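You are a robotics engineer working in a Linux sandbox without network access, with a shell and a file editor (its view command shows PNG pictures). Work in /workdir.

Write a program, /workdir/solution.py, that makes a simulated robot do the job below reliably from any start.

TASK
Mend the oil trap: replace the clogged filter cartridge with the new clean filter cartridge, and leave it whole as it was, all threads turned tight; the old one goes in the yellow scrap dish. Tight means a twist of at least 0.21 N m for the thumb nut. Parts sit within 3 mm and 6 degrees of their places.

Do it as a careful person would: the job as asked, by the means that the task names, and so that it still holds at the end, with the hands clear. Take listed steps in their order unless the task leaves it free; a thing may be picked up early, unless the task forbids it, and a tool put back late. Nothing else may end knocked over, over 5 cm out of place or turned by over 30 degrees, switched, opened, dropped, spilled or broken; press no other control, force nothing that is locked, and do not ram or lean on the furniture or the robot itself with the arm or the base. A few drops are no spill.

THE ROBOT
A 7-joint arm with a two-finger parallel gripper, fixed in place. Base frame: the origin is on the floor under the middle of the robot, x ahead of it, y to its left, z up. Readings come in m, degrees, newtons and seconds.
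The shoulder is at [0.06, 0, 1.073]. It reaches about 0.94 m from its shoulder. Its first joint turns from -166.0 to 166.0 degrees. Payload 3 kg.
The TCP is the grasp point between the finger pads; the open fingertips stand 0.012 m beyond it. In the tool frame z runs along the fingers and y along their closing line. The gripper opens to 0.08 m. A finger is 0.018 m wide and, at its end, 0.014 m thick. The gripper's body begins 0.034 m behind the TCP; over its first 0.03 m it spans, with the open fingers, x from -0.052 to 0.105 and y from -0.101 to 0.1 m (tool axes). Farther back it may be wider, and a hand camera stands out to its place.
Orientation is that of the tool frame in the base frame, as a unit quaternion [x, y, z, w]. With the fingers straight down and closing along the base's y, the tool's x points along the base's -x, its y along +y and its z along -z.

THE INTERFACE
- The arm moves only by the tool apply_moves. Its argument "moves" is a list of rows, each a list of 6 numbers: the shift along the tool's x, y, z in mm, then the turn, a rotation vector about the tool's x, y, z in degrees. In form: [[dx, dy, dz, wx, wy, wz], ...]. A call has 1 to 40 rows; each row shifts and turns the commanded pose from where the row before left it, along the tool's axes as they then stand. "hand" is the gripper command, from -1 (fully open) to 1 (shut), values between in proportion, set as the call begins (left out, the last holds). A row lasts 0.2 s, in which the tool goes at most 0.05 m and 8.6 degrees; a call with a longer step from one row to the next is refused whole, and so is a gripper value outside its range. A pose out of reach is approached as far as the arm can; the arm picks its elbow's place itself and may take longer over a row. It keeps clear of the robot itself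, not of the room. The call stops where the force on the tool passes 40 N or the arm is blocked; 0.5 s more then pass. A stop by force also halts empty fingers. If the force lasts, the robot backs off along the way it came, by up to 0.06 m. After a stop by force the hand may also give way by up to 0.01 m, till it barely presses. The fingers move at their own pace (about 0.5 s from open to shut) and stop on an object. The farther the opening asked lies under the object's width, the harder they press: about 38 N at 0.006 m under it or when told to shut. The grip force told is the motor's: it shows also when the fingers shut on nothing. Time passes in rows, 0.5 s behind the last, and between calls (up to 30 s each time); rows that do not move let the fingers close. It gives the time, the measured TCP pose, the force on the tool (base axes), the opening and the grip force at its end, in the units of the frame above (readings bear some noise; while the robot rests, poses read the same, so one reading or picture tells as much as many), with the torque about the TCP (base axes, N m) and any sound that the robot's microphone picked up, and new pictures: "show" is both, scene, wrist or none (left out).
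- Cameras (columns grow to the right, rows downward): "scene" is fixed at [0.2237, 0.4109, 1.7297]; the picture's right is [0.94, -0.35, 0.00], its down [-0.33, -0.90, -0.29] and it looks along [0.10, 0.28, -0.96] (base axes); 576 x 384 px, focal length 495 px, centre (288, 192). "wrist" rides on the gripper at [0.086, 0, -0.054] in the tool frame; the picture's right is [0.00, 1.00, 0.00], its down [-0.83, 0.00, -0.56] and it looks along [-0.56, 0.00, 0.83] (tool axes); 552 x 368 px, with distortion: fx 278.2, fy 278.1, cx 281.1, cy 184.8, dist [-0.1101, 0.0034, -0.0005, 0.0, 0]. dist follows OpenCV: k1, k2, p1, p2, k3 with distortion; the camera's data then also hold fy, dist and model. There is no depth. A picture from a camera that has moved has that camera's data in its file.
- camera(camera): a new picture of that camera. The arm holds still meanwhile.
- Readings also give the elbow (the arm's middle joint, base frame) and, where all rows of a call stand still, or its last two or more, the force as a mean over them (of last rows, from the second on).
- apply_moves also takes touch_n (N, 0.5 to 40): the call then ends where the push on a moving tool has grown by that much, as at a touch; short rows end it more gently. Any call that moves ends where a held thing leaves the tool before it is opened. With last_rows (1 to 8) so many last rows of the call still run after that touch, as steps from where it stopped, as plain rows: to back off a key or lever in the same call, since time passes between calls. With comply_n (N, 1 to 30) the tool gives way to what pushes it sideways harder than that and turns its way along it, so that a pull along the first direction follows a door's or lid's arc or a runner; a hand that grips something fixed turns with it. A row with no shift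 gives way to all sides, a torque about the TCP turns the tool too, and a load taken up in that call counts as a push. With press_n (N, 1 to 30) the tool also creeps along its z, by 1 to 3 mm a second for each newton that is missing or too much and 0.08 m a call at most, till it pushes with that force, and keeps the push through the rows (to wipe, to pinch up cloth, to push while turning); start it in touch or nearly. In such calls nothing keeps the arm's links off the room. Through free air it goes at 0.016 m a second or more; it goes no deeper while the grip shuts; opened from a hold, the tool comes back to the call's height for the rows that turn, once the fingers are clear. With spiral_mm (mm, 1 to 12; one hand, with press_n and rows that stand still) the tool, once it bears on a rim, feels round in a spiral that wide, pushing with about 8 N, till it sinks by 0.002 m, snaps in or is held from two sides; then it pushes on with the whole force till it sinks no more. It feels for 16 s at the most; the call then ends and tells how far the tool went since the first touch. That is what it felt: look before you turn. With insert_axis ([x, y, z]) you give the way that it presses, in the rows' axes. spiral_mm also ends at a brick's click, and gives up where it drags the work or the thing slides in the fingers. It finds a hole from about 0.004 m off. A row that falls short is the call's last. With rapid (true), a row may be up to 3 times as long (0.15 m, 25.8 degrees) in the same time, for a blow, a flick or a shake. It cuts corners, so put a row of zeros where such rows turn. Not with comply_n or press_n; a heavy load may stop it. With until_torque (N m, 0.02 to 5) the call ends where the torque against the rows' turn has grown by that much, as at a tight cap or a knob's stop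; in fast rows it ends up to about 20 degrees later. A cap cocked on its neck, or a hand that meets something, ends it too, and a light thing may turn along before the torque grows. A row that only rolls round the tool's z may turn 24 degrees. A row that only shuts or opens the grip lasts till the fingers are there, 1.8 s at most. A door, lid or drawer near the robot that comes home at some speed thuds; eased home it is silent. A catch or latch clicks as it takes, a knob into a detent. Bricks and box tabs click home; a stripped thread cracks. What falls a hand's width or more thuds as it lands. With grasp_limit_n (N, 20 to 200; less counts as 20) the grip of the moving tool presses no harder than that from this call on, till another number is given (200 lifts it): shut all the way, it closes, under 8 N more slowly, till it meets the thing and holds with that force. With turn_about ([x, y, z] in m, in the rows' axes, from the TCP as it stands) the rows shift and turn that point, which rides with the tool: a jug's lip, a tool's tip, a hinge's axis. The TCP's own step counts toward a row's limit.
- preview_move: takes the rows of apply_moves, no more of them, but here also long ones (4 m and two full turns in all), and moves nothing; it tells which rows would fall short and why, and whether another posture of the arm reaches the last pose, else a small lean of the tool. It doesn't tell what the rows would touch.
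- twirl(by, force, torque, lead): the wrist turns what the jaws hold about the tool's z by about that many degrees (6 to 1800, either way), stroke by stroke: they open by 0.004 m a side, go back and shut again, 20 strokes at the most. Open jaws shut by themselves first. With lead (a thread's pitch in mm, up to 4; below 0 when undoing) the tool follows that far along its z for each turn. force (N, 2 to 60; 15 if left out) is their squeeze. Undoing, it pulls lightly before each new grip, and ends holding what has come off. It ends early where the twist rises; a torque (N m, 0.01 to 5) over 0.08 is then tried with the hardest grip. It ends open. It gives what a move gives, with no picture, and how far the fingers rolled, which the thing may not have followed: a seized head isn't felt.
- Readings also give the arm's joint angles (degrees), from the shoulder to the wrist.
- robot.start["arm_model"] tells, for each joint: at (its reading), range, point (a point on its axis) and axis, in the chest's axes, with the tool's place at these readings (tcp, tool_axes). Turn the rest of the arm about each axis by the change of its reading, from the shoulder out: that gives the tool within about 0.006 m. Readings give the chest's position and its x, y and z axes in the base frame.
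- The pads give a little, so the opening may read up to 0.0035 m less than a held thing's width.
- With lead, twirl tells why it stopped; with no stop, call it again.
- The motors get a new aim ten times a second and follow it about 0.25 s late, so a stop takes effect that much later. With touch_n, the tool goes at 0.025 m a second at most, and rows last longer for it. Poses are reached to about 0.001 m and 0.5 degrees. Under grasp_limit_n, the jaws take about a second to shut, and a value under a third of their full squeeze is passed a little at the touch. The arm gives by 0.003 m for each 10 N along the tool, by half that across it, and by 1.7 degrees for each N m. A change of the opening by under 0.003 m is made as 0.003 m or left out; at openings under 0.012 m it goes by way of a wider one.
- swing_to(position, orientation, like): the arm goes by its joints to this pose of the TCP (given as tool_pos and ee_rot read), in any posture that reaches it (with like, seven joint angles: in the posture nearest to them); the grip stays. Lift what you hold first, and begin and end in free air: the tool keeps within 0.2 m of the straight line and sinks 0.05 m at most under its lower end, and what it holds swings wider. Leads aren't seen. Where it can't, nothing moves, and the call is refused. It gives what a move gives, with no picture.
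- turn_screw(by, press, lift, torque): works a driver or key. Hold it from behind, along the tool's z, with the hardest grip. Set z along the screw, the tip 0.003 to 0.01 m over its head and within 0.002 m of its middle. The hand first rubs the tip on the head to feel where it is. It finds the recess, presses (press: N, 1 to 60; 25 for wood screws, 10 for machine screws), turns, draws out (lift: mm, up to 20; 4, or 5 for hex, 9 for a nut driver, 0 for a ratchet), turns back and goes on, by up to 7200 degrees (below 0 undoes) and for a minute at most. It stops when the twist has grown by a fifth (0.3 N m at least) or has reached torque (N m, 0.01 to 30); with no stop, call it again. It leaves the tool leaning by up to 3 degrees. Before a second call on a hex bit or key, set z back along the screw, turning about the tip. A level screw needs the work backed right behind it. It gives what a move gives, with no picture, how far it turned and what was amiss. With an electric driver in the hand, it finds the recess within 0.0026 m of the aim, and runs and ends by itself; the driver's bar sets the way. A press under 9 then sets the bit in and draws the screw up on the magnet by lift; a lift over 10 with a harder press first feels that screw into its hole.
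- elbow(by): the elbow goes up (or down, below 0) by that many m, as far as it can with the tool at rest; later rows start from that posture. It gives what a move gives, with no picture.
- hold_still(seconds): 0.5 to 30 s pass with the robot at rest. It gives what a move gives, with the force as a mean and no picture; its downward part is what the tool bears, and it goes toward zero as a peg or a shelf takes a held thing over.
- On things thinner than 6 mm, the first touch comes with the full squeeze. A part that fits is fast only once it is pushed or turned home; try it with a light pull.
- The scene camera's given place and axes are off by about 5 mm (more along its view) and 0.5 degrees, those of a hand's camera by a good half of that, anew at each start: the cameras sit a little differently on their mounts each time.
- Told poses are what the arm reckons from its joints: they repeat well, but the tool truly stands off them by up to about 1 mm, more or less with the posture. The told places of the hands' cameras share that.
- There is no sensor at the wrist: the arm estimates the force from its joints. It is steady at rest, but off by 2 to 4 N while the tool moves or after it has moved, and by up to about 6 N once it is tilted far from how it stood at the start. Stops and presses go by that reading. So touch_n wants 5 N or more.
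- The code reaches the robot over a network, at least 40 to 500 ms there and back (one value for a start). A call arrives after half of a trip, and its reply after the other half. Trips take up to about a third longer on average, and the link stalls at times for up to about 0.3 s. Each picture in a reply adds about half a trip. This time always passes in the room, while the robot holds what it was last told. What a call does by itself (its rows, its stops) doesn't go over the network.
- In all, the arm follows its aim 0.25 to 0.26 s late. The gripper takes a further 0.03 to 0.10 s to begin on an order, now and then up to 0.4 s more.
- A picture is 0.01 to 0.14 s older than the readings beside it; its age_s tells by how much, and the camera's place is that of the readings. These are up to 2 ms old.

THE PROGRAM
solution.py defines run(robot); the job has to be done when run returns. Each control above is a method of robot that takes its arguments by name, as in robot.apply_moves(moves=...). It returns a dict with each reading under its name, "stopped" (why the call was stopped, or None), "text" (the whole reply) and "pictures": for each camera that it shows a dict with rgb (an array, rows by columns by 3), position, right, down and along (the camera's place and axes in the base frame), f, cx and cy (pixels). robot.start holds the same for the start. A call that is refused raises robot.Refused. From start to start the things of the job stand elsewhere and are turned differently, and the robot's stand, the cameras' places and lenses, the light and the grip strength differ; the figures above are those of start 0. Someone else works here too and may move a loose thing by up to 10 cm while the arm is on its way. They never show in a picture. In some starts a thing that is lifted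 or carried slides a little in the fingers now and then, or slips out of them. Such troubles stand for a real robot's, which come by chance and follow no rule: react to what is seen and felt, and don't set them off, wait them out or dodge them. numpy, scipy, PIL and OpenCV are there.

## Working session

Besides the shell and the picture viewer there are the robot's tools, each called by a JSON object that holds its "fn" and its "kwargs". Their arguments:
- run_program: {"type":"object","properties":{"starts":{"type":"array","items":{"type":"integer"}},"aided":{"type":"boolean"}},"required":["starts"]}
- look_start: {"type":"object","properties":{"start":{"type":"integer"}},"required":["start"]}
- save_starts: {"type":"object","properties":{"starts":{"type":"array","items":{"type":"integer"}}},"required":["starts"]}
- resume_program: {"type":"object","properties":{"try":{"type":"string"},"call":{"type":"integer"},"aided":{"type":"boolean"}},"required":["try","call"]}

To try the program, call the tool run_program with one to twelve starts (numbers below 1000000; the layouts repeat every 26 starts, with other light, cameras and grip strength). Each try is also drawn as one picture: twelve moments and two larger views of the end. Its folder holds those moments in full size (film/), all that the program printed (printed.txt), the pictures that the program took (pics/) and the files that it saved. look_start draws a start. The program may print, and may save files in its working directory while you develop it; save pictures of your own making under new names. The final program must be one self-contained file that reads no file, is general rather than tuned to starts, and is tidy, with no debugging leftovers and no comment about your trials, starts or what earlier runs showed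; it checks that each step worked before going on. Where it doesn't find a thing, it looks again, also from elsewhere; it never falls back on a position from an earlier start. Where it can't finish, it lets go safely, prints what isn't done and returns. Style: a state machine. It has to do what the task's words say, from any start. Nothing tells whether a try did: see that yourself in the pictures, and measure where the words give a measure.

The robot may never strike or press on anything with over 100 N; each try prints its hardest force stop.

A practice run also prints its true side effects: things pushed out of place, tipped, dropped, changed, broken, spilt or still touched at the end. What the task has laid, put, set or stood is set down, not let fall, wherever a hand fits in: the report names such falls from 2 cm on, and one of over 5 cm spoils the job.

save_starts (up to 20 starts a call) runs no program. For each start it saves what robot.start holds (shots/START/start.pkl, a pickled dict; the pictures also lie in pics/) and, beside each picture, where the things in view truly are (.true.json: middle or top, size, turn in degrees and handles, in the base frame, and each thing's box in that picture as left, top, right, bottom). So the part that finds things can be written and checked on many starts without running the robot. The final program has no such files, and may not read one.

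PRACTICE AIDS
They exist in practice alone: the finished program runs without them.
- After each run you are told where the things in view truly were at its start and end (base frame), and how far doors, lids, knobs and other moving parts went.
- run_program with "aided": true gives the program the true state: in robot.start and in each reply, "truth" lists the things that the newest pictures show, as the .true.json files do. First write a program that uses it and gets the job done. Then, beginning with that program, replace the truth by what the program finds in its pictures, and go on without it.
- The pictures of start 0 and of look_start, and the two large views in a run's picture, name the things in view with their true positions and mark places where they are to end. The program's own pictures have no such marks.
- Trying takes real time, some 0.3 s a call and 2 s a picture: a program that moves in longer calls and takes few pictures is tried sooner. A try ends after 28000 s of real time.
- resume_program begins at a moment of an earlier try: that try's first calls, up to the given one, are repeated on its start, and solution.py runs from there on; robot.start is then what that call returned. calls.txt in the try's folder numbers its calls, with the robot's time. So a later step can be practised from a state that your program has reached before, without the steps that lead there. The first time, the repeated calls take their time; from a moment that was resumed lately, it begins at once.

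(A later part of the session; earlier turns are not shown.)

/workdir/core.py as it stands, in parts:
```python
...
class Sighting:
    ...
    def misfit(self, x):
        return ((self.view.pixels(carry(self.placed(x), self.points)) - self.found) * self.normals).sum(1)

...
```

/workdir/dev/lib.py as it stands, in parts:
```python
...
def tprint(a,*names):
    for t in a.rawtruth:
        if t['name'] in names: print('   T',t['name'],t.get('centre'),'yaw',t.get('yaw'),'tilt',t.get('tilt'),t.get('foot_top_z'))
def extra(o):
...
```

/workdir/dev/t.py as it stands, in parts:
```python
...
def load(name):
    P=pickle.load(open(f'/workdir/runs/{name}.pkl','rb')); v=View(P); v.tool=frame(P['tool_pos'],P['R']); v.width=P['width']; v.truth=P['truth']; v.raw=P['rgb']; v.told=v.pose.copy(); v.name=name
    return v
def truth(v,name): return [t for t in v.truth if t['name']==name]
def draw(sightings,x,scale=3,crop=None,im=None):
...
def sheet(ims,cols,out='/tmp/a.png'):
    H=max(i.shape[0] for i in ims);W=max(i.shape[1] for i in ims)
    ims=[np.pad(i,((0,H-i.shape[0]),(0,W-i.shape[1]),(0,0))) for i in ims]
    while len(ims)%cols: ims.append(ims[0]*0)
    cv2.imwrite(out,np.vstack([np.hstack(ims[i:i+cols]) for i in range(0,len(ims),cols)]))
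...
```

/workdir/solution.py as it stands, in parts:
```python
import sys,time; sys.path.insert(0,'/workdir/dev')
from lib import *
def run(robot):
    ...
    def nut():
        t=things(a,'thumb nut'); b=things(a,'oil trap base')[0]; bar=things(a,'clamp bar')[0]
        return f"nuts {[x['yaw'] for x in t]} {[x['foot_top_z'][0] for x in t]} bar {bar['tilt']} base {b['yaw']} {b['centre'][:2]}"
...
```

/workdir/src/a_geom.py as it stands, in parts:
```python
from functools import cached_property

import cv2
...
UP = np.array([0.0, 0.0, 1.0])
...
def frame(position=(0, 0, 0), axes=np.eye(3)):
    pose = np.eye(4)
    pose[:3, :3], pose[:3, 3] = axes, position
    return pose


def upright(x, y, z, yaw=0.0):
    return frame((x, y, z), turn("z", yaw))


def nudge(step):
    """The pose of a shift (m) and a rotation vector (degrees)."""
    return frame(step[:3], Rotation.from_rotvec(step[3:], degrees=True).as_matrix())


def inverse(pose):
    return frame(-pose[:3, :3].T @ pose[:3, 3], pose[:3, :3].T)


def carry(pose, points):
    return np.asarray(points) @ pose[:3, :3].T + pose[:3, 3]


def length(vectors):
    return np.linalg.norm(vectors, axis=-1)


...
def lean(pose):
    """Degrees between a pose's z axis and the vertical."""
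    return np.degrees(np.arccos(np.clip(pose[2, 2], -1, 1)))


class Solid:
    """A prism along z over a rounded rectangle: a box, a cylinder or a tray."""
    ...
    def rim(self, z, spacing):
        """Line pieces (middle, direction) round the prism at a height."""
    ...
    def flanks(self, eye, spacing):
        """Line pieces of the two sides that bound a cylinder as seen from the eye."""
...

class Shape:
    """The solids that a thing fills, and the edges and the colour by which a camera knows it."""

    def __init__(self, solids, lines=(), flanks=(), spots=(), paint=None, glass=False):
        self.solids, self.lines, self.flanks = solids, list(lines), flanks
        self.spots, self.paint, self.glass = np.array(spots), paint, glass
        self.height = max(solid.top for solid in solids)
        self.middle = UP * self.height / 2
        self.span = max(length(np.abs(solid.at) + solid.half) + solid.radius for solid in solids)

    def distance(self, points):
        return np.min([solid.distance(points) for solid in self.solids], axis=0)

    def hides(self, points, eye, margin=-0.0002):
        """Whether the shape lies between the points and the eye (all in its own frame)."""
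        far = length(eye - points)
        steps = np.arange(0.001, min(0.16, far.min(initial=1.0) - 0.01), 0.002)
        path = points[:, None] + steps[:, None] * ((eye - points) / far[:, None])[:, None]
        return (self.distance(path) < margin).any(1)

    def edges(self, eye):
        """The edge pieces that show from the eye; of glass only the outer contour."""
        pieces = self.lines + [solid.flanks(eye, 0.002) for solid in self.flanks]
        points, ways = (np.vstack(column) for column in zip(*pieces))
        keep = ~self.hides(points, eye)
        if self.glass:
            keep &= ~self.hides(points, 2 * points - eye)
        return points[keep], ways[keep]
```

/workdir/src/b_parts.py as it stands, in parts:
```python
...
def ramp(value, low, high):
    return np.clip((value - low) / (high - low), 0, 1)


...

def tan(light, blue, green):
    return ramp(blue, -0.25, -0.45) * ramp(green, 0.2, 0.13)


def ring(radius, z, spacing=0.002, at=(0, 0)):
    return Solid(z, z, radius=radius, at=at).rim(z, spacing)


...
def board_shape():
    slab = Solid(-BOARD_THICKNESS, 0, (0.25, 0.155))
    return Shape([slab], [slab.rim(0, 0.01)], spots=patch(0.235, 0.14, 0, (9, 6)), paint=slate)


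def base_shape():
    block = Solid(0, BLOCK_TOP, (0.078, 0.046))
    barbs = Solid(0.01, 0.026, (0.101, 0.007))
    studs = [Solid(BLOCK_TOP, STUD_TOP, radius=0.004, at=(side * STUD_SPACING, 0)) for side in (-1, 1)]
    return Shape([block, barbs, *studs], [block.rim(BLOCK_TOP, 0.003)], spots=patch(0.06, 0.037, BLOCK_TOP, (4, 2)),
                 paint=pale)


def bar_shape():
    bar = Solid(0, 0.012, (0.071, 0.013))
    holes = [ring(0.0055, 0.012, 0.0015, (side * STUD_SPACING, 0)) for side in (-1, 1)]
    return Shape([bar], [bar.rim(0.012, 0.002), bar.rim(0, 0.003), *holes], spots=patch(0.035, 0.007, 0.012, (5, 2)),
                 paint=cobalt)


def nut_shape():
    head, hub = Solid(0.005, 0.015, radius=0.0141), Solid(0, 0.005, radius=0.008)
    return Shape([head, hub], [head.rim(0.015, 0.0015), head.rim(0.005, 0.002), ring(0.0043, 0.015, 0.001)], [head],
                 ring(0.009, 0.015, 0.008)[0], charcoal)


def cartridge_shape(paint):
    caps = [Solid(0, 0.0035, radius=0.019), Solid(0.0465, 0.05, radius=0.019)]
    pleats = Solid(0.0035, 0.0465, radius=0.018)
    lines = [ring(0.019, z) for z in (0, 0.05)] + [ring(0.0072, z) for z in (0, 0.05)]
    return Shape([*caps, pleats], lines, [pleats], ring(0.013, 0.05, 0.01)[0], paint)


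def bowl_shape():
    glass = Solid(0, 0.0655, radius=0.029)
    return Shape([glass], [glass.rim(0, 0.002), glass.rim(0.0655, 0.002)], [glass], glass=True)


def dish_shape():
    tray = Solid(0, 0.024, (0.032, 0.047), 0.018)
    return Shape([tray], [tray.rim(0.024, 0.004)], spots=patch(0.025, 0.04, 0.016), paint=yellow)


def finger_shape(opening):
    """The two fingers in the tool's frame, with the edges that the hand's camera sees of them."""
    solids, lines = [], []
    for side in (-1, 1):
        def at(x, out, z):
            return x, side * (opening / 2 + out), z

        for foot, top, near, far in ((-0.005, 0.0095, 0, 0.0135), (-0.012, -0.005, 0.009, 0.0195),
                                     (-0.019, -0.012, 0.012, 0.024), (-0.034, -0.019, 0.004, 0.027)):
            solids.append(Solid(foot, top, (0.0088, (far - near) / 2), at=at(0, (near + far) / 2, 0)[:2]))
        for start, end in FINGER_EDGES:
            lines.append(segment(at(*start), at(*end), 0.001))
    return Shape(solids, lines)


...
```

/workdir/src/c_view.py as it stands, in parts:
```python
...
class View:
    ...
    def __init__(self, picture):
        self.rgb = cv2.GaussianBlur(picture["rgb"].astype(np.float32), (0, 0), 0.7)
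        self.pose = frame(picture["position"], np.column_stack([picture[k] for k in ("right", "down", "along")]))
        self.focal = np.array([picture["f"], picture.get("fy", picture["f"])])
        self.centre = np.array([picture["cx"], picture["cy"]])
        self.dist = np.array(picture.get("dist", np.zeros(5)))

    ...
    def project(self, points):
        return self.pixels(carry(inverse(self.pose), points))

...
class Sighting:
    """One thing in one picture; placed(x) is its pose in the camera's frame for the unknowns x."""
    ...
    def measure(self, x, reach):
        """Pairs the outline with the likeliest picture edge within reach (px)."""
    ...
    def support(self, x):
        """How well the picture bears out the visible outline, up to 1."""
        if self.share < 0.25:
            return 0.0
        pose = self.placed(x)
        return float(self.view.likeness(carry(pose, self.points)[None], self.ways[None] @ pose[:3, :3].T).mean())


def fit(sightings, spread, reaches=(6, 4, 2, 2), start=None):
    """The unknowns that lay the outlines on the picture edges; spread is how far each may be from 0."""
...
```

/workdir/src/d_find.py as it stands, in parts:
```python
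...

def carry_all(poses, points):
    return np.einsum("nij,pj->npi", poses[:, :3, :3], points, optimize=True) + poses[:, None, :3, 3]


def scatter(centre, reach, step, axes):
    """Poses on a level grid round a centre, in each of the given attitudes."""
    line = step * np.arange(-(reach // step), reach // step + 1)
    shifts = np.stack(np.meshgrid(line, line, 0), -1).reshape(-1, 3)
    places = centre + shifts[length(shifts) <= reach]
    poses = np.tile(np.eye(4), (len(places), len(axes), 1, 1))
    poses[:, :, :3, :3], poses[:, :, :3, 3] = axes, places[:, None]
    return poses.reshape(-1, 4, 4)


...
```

```bash
cd /workdir; python - <<'E'
p='src/a_geom.py'; s=open(p).read()
s=s.replace('''from functools import cached_property
''','''from enum import Enum, auto
from functools import cached_property
from itertools import product
''')
s=s.replace('''def length(vectors):''','''def carry_all(poses, points):
    return np.einsum("nij,pj->npi", poses[:, :3, :3], points, optimize=True) + poses[:, None, :3, 3]


def raised(pose, height):
    return frame(UP * height) @ pose


def length(vectors):''')
a=s.index('class Shape:')
s=s[:a]+'''class Shape:
    """The solids that a thing fills, and the edges and the colour by which a camera knows it."""

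    def __init__(self, solids, lines=(), flanks=(), spots=(), paint=None, glass=False):
        self.solids, self.lines, self.flanks = solids, list(lines), flanks
        self.spots, self.paint, self.glass = np.array(spots), paint, glass
        self.round = bool(flanks)
        self.height = max(solid.top for solid in solids)
        self.middle = UP * (self.height + min(solid.foot for solid in solids)) / 2
        self.span = max(length(np.abs(solid.at) + solid.half) + solid.radius for solid in solids)

    @cached_property
    def skin(self):
        return np.vstack([solid.rim(z, 0.008)[0] for solid in self.solids
                          for z in np.linspace(solid.foot, solid.top, 2 + int((solid.top - solid.foot) / 0.025))])

    def distance(self, points):
        return np.min([solid.distance(points) for solid in self.solids], axis=0)

    def hides(self, points, eye, margin=-0.0002):
        """Whether the shape lies between the points and the eye (all in its own frame)."""
        far = length(eye - points)
        ways = (eye - points) / far[:, None]
        nearest = ((self.middle - points) * ways).sum(1)
        size = np.hypot(self.span, self.height - self.middle[2])
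        hidden = length(points + nearest[:, None] * ways - self.middle) < size
        steps = np.maximum(nearest - size, 0)[hidden, None] + np.arange(0.001, 2 * size, 0.002)
        path = points[hidden, None] + steps[..., None] * ways[hidden, None]
        hidden[hidden] = ((self.distance(path) < margin) & (steps < far[hidden, None])).any(1)
        return hidden

    def edges(self, eye):
        """The edge pieces that show from the eye; of glass only the outer contour."""
        pieces = self.lines + [solid.flanks(eye, 0.002) for solid in self.flanks]
        points, ways = (np.vstack(column) for column in zip(*pieces))
        keep = ~self.hides(points, eye)
        if self.glass:
            keep &= ~self.hides(points, 2 * points - eye)
        return points[keep], ways[keep]


def gap(shape, pose, other, other_pose):
    """The room between two shapes; below 0 where they overlap."""
    between = inverse(other_pose) @ pose
    return min(other.distance(carry(between, shape.skin)).min(),
               shape.distance(carry(inverse(between), other.skin)).min())


def underside(shape, pose):
    return carry(pose, shape.skin)[:, 2].min()
'''
open(p,'w').write(s)

p='src/b_parts.py'; s=open(p).read()
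s=s.replace('''def tan(light, blue, green):
    return ramp(blue, -0.25, -0.45) * ramp(green, 0.2, 0.13)
''','''def ashen(light, blue, green):
    return ramp(light, 15, 30) * ramp(blue, 0.2, 0.08) * ramp(blue, -0.6, -0.45) * ramp(np.abs(green), 0.13, 0.08)


def brown(light, blue, green):
    return ramp(blue, -0.1, -0.3) * ramp(green, 0.2, 0.13)


def mint(light, blue, green):
    return ramp(green, 0.06, 0.1) * ramp(blue, -0.55, -0.45)
''')
a=s.index('def finger_shape')
s=s[:a]+'''def finger_solids(opening):
    """Each finger steps outward from its pad toward the gripper's body."""
    steps = ((-0.005, 0.0095, 0, 0.0137), (-0.012, -0.005, 0.009, 0.0195), (-0.019, -0.012, 0.012, 0.024),
             (-0.034, -0.019, 0.004, 0.027))
    return [Solid(foot, top, (0.009, (far - near) / 2), at=(0, side * (opening + near + far) / 2))
            for side in (-1, 1) for foot, top, near, far in steps]


def hand_shape(opening):
    body = Solid(-0.11, -0.035, (0.018, 0.09), 0.01)
    plug = Solid(-0.11, -0.05, (0.012, 0.017), at=(-0.04, 0))
    camera = Solid(-0.11, -0.05, (0.038, 0.016), at=(0.067, 0))
    wrist = Solid(-0.25, -0.11, radius=0.06)
    return Shape([*finger_solids(opening), body, plug, camera, wrist])


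BOARD, BASE, BAR, NUT, BOWL, DISH = board_shape(), base_shape(), bar_shape(), nut_shape(), bowl_shape(), dish_shape()
CLEAN, CLOGGED = cartridge_shape(ashen), cartridge_shape(brown)
'''
s=s.replace("    return Shape([*caps, pleats], lines, [pleats], ring(0.013, 0.05, 0.01)[0], paint)",
"    spots = np.vstack([ring(0.011, z, 0.02)[0] for z in (0.012, 0.03, 0.046)])\n    return Shape([*caps, pleats], lines, [pleats], spots, paint)")
s=s.replace('''    head, hub = Solid(0.005, 0.015, radius=0.0141), Solid(0, 0.005, radius=0.008)
    return Shape([head, hub], [head.rim(0.015, 0.0015), head.rim(0.005, 0.002), ring(0.0043, 0.015, 0.001)], [head],''','''    head = Solid(0, 0.015, radius=0.0141)
    return Shape([head], [head.rim(0.015, 0.0015), head.rim(0, 0.002), ring(0.0043, 0.015, 0.001)], [head],''')
open(p,'w').write(s)

p='src/c_view.py'; s=open(p).read()
s=s.replace('''        self.pose = frame(picture["position"], np.column_stack([picture[k] for k in ("right", "down", "along")]))
''','''        axes = Rotation.from_matrix(np.column_stack([picture[key] for key in ("right", "down", "along")]))
        self.pose = frame(picture["position"], axes.as_matrix())
''')
open(p,'w').write(s)

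p='src/d_find.py'; s=open(p).read()
a=s.index('def carry_all'); b=s.index('def scatter')
s=s[:a]+s[b:]
s+='''

def settle(view, shape, pose, spread, axes=np.eye(3), blockers=(), reaches=(5, 3, 2)):
    """Support and pose of a shape's best fit near a pose; it may shift along and turn about the axes by spread."""
    pivot = frame(carry(pose, shape.middle), axes)
    into, rest = inverse(view.pose), inverse(pivot) @ pose
    sighting = Sighting(view, shape, lambda x: into @ pivot @ nudge(x) @ rest,
                        [(other, into @ place) for other, place in blockers])
    x = fit([sighting], np.maximum(spread, 1e-7), reaches)
    return sighting.support(x), pivot @ nudge(x) @ rest
'''
open(p,'w').write(s)
E
cat >> dev/t.py <<'E'
def overlay(v,shape,pose,bl=(),scale=3,im=None):
    I=inverse(v.pose); s=Sighting(v,shape,lambda x:I@pose,[(a,I@b) for a,b in bl]); s.measure(0,2)
    return draw([s],0,scale,im=im)
def cut(im,v,p,r=70,scale=3):
    c=np.clip(v.project(np.array(p)),r,[v.rgb.shape[1]-r,v.rgb.shape[0]-r]).astype(int)
    return im[(c[1]-r)*scale:(c[1]+r)*scale,(c[0]-r)*scale:(c[0]+r)*scale]
E
cat > /tmp/e10.py <<'E'
import sys; sys.path.insert(0,'/workdir/dev')
from t import *
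C=nudge(np.array([-.0004,.0016,.002,-.06,.14,.09]))
def L(n):
    v=load(n); v.pose=v.pose@C; return v
def tp(t,shape): return upright(*t['centre'][:2],t['foot_top_z'][0],t['yaw'])
N={'thumb nut':NUT,'clamp bar':BAR,'trap bowl':BOWL,'clean filter cartridge':CLEAN,'clogged filter cartridge':CLOGGED,'oil trap base':BASE}
ims=[]
for n,name,k in [('010_start3/'+a,b,c) for a,b,c in [('nutpark0','thumb nut',0),('nutpark1','thumb nut',1),('nutheld0','thumb nut',0),('nutheld1','thumb nut',1),('whole_0','thumb nut',0),('barpark_0','clamp bar',0),('barheld','clamp bar',0),('bowlpark_0','trap bowl',0),('bowlpark_60','trap bowl',0),('bowlheld','trap bowl',0),('oldheld','clogged filter cartridge',0),('dish_0','clogged filter cartridge',0)]]+[('014_start3/'+a,b,c) for a,b,c in [('newover','clean filter cartridge',0),('newin','clean filter cartridge',0),('bowlover','trap bowl',0),('barover','clamp bar',0)]]:
    v=L(n); sh=N[name]; ts=truth(v,name); t=min(ts,key=lambda t:length(np.array(t['centre'])-v.tool[:3,3])); p=tp(t,sh)
    held=v.width<0.0585 and length(carry(inverse(v.tool),t['centre']))<0.03
    bl=[(Shape(finger_solids(v.width)),v.tool)]+[(N[u['name']],tp(u,0)) for u in v.truth if u is not t and u['name'] in N]
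    t0=time.time()
    if held: su,q=settle(v,sh,p,(.002,.0005,.002,.3,1.5,0 if sh.round else .3),v.tool[:3,:3],bl)
    else: su,q=settle(v,sh,p,(.004,.004,0,0,0,0 if sh.round else 3),blockers=bl)
    d=inverse(frame(p[:3,3],v.tool[:3,:3]))@q
    sb,qb=settle(v,BASE,tp(truth(v,'oil trap base')[0],0),(.003,.003,0,0,0,1),blockers=[b for b in bl if b[0] is not BASE]+[(sh,q)])
    print(n,held,'sup %.2f'%su,'d(tool) mm',(d[:3,3]*1e3).round(1),'lean %.1f'%lean(q),t['tilt'],'| block %.2f'%sb,((qb[:2,3]-truth(v,'oil trap base')[0]['centre'][:2])*1e3).round(1),'%.2fs'%(time.time()-t0))
    big=held and sh is not NUT or sh is BAR
    sc=1.4 if big else 3; r=150 if big else 70
    im=overlay(v,sh,q,bl,3); im=cut(im,v,carry(q,sh.middle),r); ims.append(cv2.resize(im,(420,420),interpolation=cv2.INTER_AREA))
sheet(ims,4)
E
python /tmp/e10.py
```

```text
010_start3/nutpark0 False sup 0.61 d(tool) mm [-0.6 -1.1  0. ] lean 0.0 0 | block 0.00 [ 0.2 -0.8] 0.08s
010_start3/nutpark1 False sup 0.63 d(tool) mm [ 1.6 -0.3 -0. ] lean 0.0 0 | block 0.86 [ 2.3 -3. ] 0.07s
010_start3/nutheld0 True sup 0.48 d(tool) mm [0.7 0.2 0.2] lean 0.4 0 | block 0.88 [-0.6 -0.3] 0.08s
010_start3/nutheld1 True sup 0.50 d(tool) mm [ 0.7  0.  -0.4] lean 0.5 0 | block 0.82 [ 1.3 -0.2] 0.09s
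010_start3/whole_0 False sup 0.67 d(tool) mm [1.2 0.3 0. ] lean 0.0 0 | block 0.89 [ 0.6 -0.2] 0.10s
010_start3/barpark_0 False sup 0.89 d(tool) mm [-0.1 -0.7  0. ] lean 0.0 0 | block 0.00 [0. 0.] 0.09s
010_start3/barheld True sup 0.82 d(tool) mm [-0.7  0.   0.1] lean 0.1 0 | block 0.90 [ 0.5 -0.3] 0.10s
010_start3/bowlpark_0 False sup 0.51 d(tool) mm [-0.5 -0.6 -0. ] lean 0.0 0 | block 0.88 [ 0.3 -0.6] 0.10s
010_start3/bowlpark_60 False sup 0.43 d(tool) mm [ 0.1 -0.3 -0. ] lean 0.0 0 | block 0.89 [ 0.6 -1. ] 0.09s
010_start3/bowlheld True sup 0.44 d(tool) mm [-1.2  0.  -0.4] lean 0.2 0 | block 0.91 [ 1.1 -0.5] 0.09s
010_start3/oldheld True sup 0.68 d(tool) mm [-1.8  0.2  1. ] lean 0.6 0 | block 0.91 [ 1.  -0.8] 0.09s
010_start3/dish_0 False sup 0.78 d(tool) mm [ 0.1 -0.4  0. ] lean 0.0 0 | block 0.95 [-0.  -0.1] 0.07s
014_start3/newover True sup 0.58 d(tool) mm [-0.7  0.3  0.9] lean 0.6 0 | block 0.90 [ 1.  -0.4] 0.10s
014_start3/newin False sup 0.59 d(tool) mm [-0.6  0.1 -0. ] lean 0.0 1 | block 0.90 [ 1.2 -0.4] 0.09s
014_start3/bowlover True sup 0.40 d(tool) mm [-0.9 -0.6 -0.9] lean 0.1 0 | block 0.91 [ 1.2 -0.3] 0.10s
014_start3/barover True sup 0.82 d(tool) mm [-0.5 -0.1  0.6] lean 0.1 0 | block 0.89 [ 0.6 -0.6] 0.10s
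```

View /tmp/a.png

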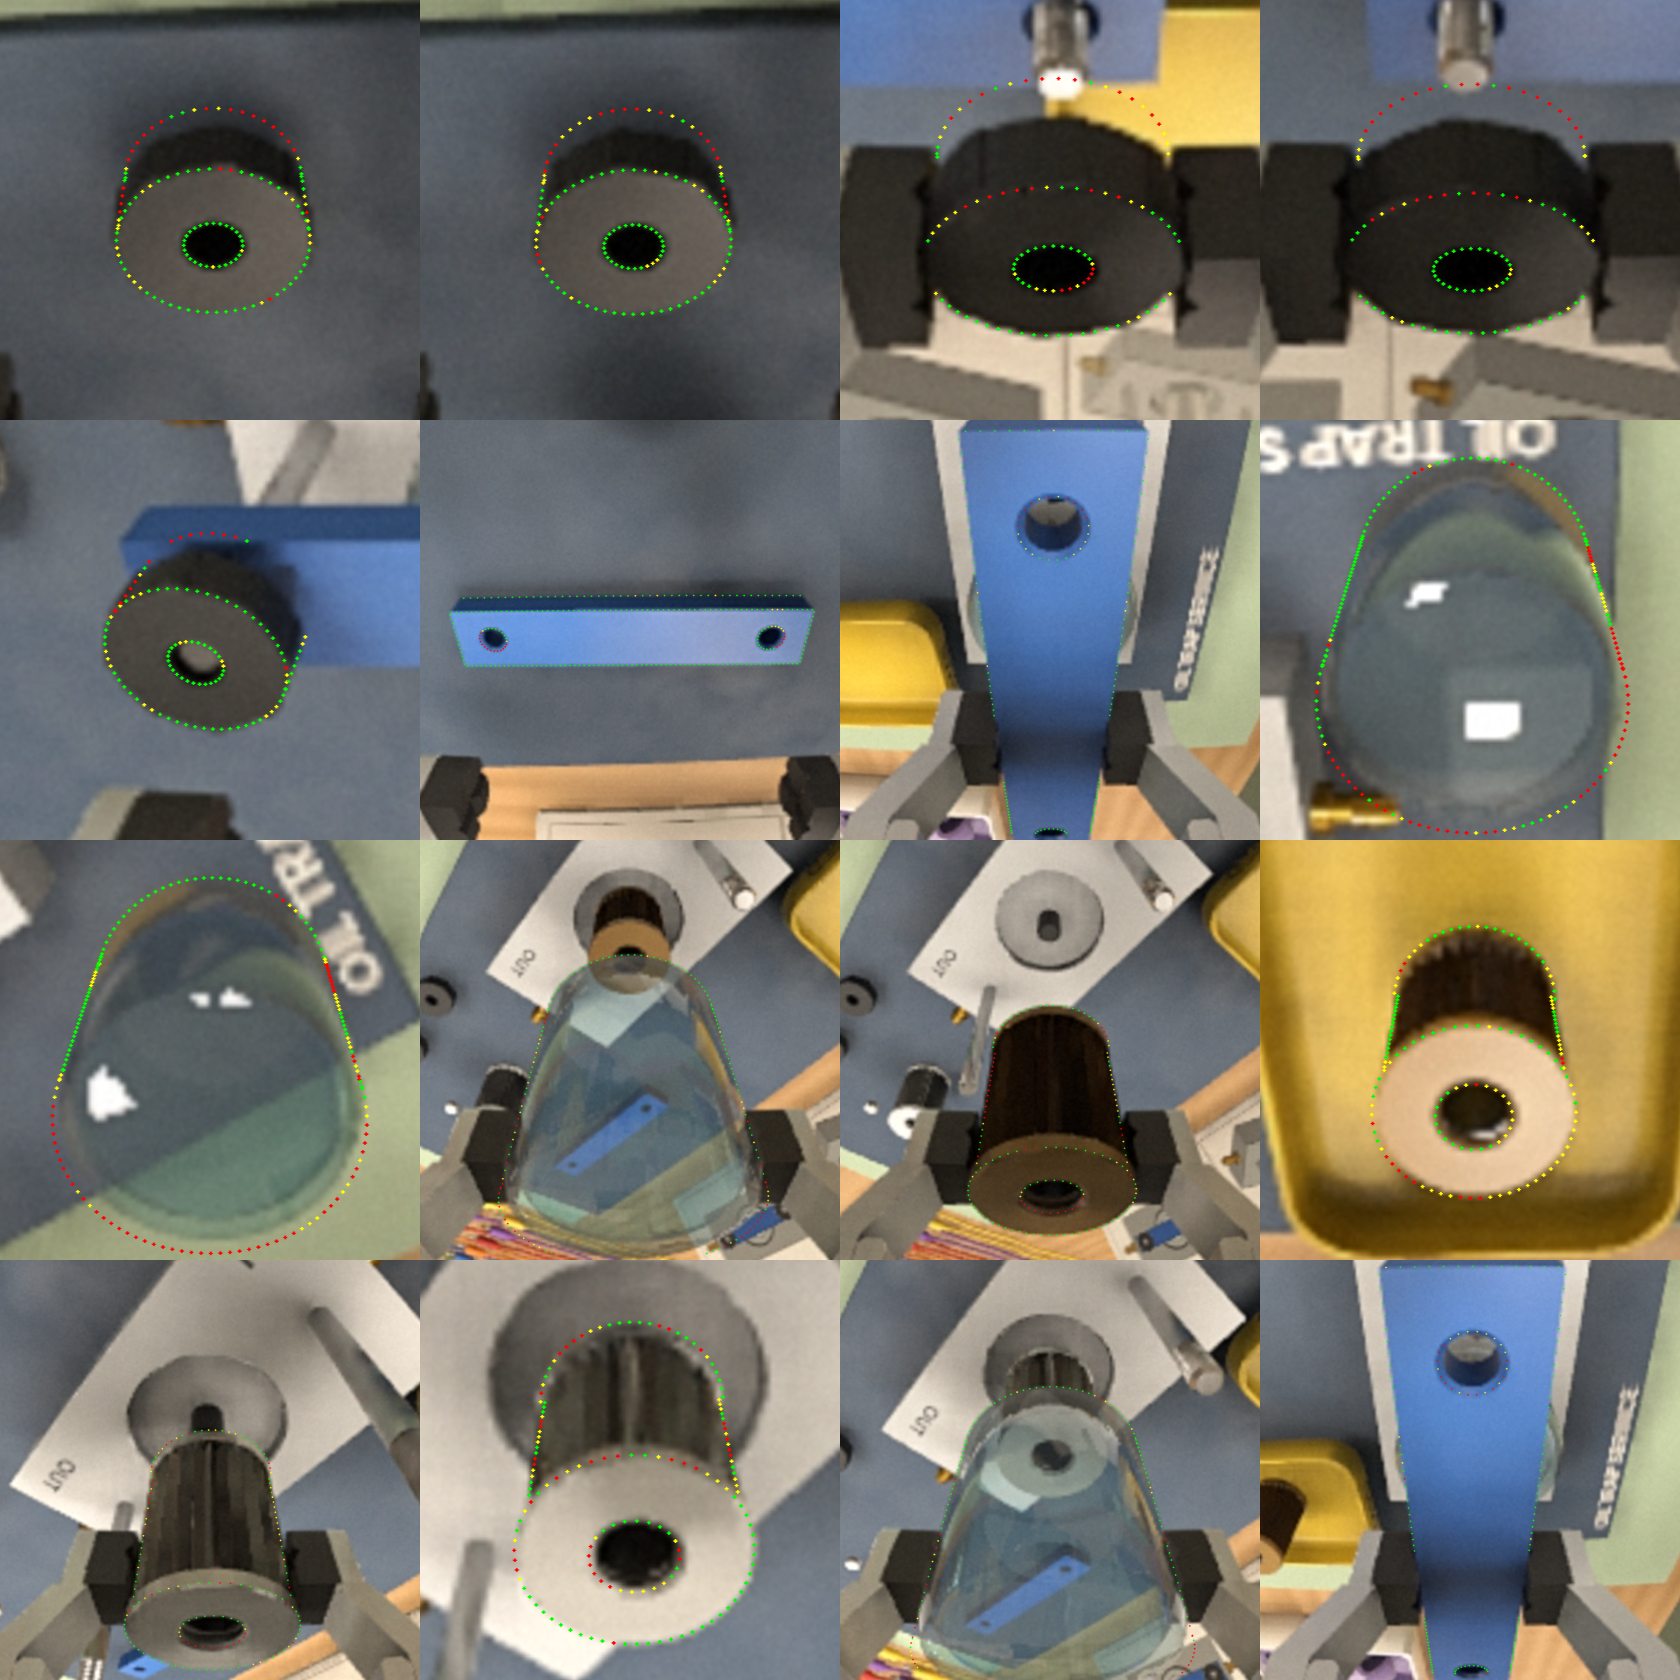

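```bash
cd /workdir; cat > /tmp/e11.py <<'E'
import sys; sys.path.insert(0,'/workdir/dev')
from t import *
C=nudge(np.array([-.0004,.0016,.002,-.06,.14,.09]))
def L(n):
    v=load(n); v.pose=v.pose@C; return v
def tp(t): return upright(*t['centre'][:2],t['foot_top_z'][0],t['yaw'])
N={'thumb nut':NUT,'clamp bar':BAR,'trap bowl':BOWL,'clean filter cartridge':CLEAN,'clogged filter cartridge':CLOGGED,'oil trap base':BASE}
def cases(name,pics):
    out=[]
    for n in pics:
        v=L(n if '/' in n else '010_start3/'+n); t=min(truth(v,name),key=lambda t:length(np.array(t['centre'])-v.tool[:3,3]))
        held=v.width<0.0585 and length(carry(inverse(v.tool),t['centre']))<0.03
        out.append((v,tp(t),held,[(Shape(finger_solids(v.width)),v.tool)]+[(N[u['name']],tp(u)) for u in v.truth if u is not t and u['name'] in N]))
    return out
def score(sh,cs,show=False):
    r=[]
    for v,p,held,bl in cs:
        su,q=settle(v,sh,p,(.002,.0005,.002,.3,1.5,0 if sh.round else .3),v.tool[:3,:3],bl) if held else settle(v,sh,p,(.004,.004,0,0,0,0 if sh.round else 3),blockers=bl)
        I=inverse(v.pose); s=Sighting(v,sh,lambda x:I@q,[(a,I@b) for a,b in bl]); s.measure(0,2)
        r.append(np.mean(s.trust*np.exp(-(s.misfit(0)/0.7)**2)))
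        if show: print('   ',v.name,'%.2f'%su,((inverse(frame(p[:3,3],v.tool[:3,:3]))@q)[:3,3]*1e3).round(1))
    return np.mean(r)
def tune(make,x,cs):
    x=np.array(x,float); b=score(make(*x),cs)
    for st in (0.0008,0.0003,0.00015):
        for i in range(len(x)):
            for d in (1,-1):
                while True:
                    y=x.copy(); y[i]+=d*st; s=score(make(*y),cs)
                    if s<=b+1e-3: break
                    x,b=y,s
    print(x*1e3,b); score(make(*x),cs,True)
def nut(r,z,h):
    head,hub=Solid(z,0.015,radius=r),Solid(0,z,radius=0.008)
    return Shape([head,hub],[head.rim(.015,.0015),head.rim(z,.002),ring(h,.015,.001)],[head])
tune(nut,(.0141,.0045,.0043),cases('thumb nut',['nutpark0','nutpark1','nutheld0','nutheld1','whole_0','014_start3/nutover']))
def bowl(r,z,rt):
    g,t=Solid(0,z,radius=r),Solid(z,.066,radius=rt)
    return Shape([g,t],[g.rim(0,.002),t.rim(.066,.002)],[g],glass=True)
tune(bowl,(.0287,.062,.0262),cases('trap bowl',['bowlpark_0','bowlpark_60','bowlheld','014_start3/bowlover','bowl_0','bowl_70']))
def bar(h):
    b=BAR.solids[0]; return Shape([b],BAR.lines[:2]+[ring(h,.012,.0015,(s*.056,0)) for s in (-1,1)])
tune(bar,(.0047,),cases('clamp bar',['barpark_0','barheld','014_start3/barover']))
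def cart(r,t,rp,h):
    caps=[Solid(0,t,radius=r),Solid(.05-t,.05,radius=r)]; pl=Solid(t,.05-t,radius=rp)
    return Shape([*caps,pl],[ring(r,z) for z in (0,.05-t,.05)]+[ring(h,z) for z in (0,.05)],[pl])
tune(cart,(.019,.003,.018,.007),cases('clean filter cartridge',['014_start3/newover','014_start3/newin','011_start3/newheld'])+cases('clogged filter cartridge',['oldheld','dish_0','old_0']))
E
time python /tmp/e11.py
```

```text
[14.1  5.   4.6] 0.5589211312532987
    010_start3/nutpark0 0.67 [-0.6 -1.1  0. ]
    010_start3/nutpark1 0.70 [ 1.5 -0.3 -0. ]
    010_start3/nutheld0 0.63 [-0.2  0.4  0.5]
    010_start3/nutheld1 0.68 [-0.6 -0.   0.4]
    010_start3/whole_0 0.69 [1.  0.2 0. ]
    014_start3/nutover 0.48 [-0.2  0.6  0.1]
[29.3 61.2 25.3] 0.5418292388846297
    010_start3/bowlpark_0 0.58 [-0.9 -0.5  0. ]
    010_start3/bowlpark_60 0.58 [-0.2 -0.2  0. ]
    010_start3/bowlheld 0.52 [-1.8 -0.   0.1]
    014_start3/bowlover 0.52 [-1.8 -0.6  0. ]
    010_start3/bowl_0 0.56 [-1.5 -0.5  0. ]
    010_start3/bowl_70 0.58 [-0.9 -0.3 -0. ]
[5.8] 0.7921068477284843
    010_start3/barpark_0 0.88 [-0.1 -0.7  0. ]
    010_start3/barheld 0.84 [-0.7  0.   0.1]
    014_start3/barover 0.83 [-0.5 -0.1  0.5]
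[18.85  3.3  18.35  7.3 ] 0.5603866658623865
    014_start3/newover 0.63 [-0.7  0.2  0.8]
    014_start3/newin 0.58 [-0.8  0.2 -0. ]
    011_start3/newheld 0.74 [-1.3 -0.2  0.4]
    010_start3/oldheld 0.73 [-1.4 -0.   0.7]
    010_start3/dish_0 0.80 [ 0.3 -0.3  0. ]
    010_start3/old_0 0.79 [ 0.4 -0.9 -0. ]
real	0m29.415s
user	0m29.526s
sys	0m0.060s
```

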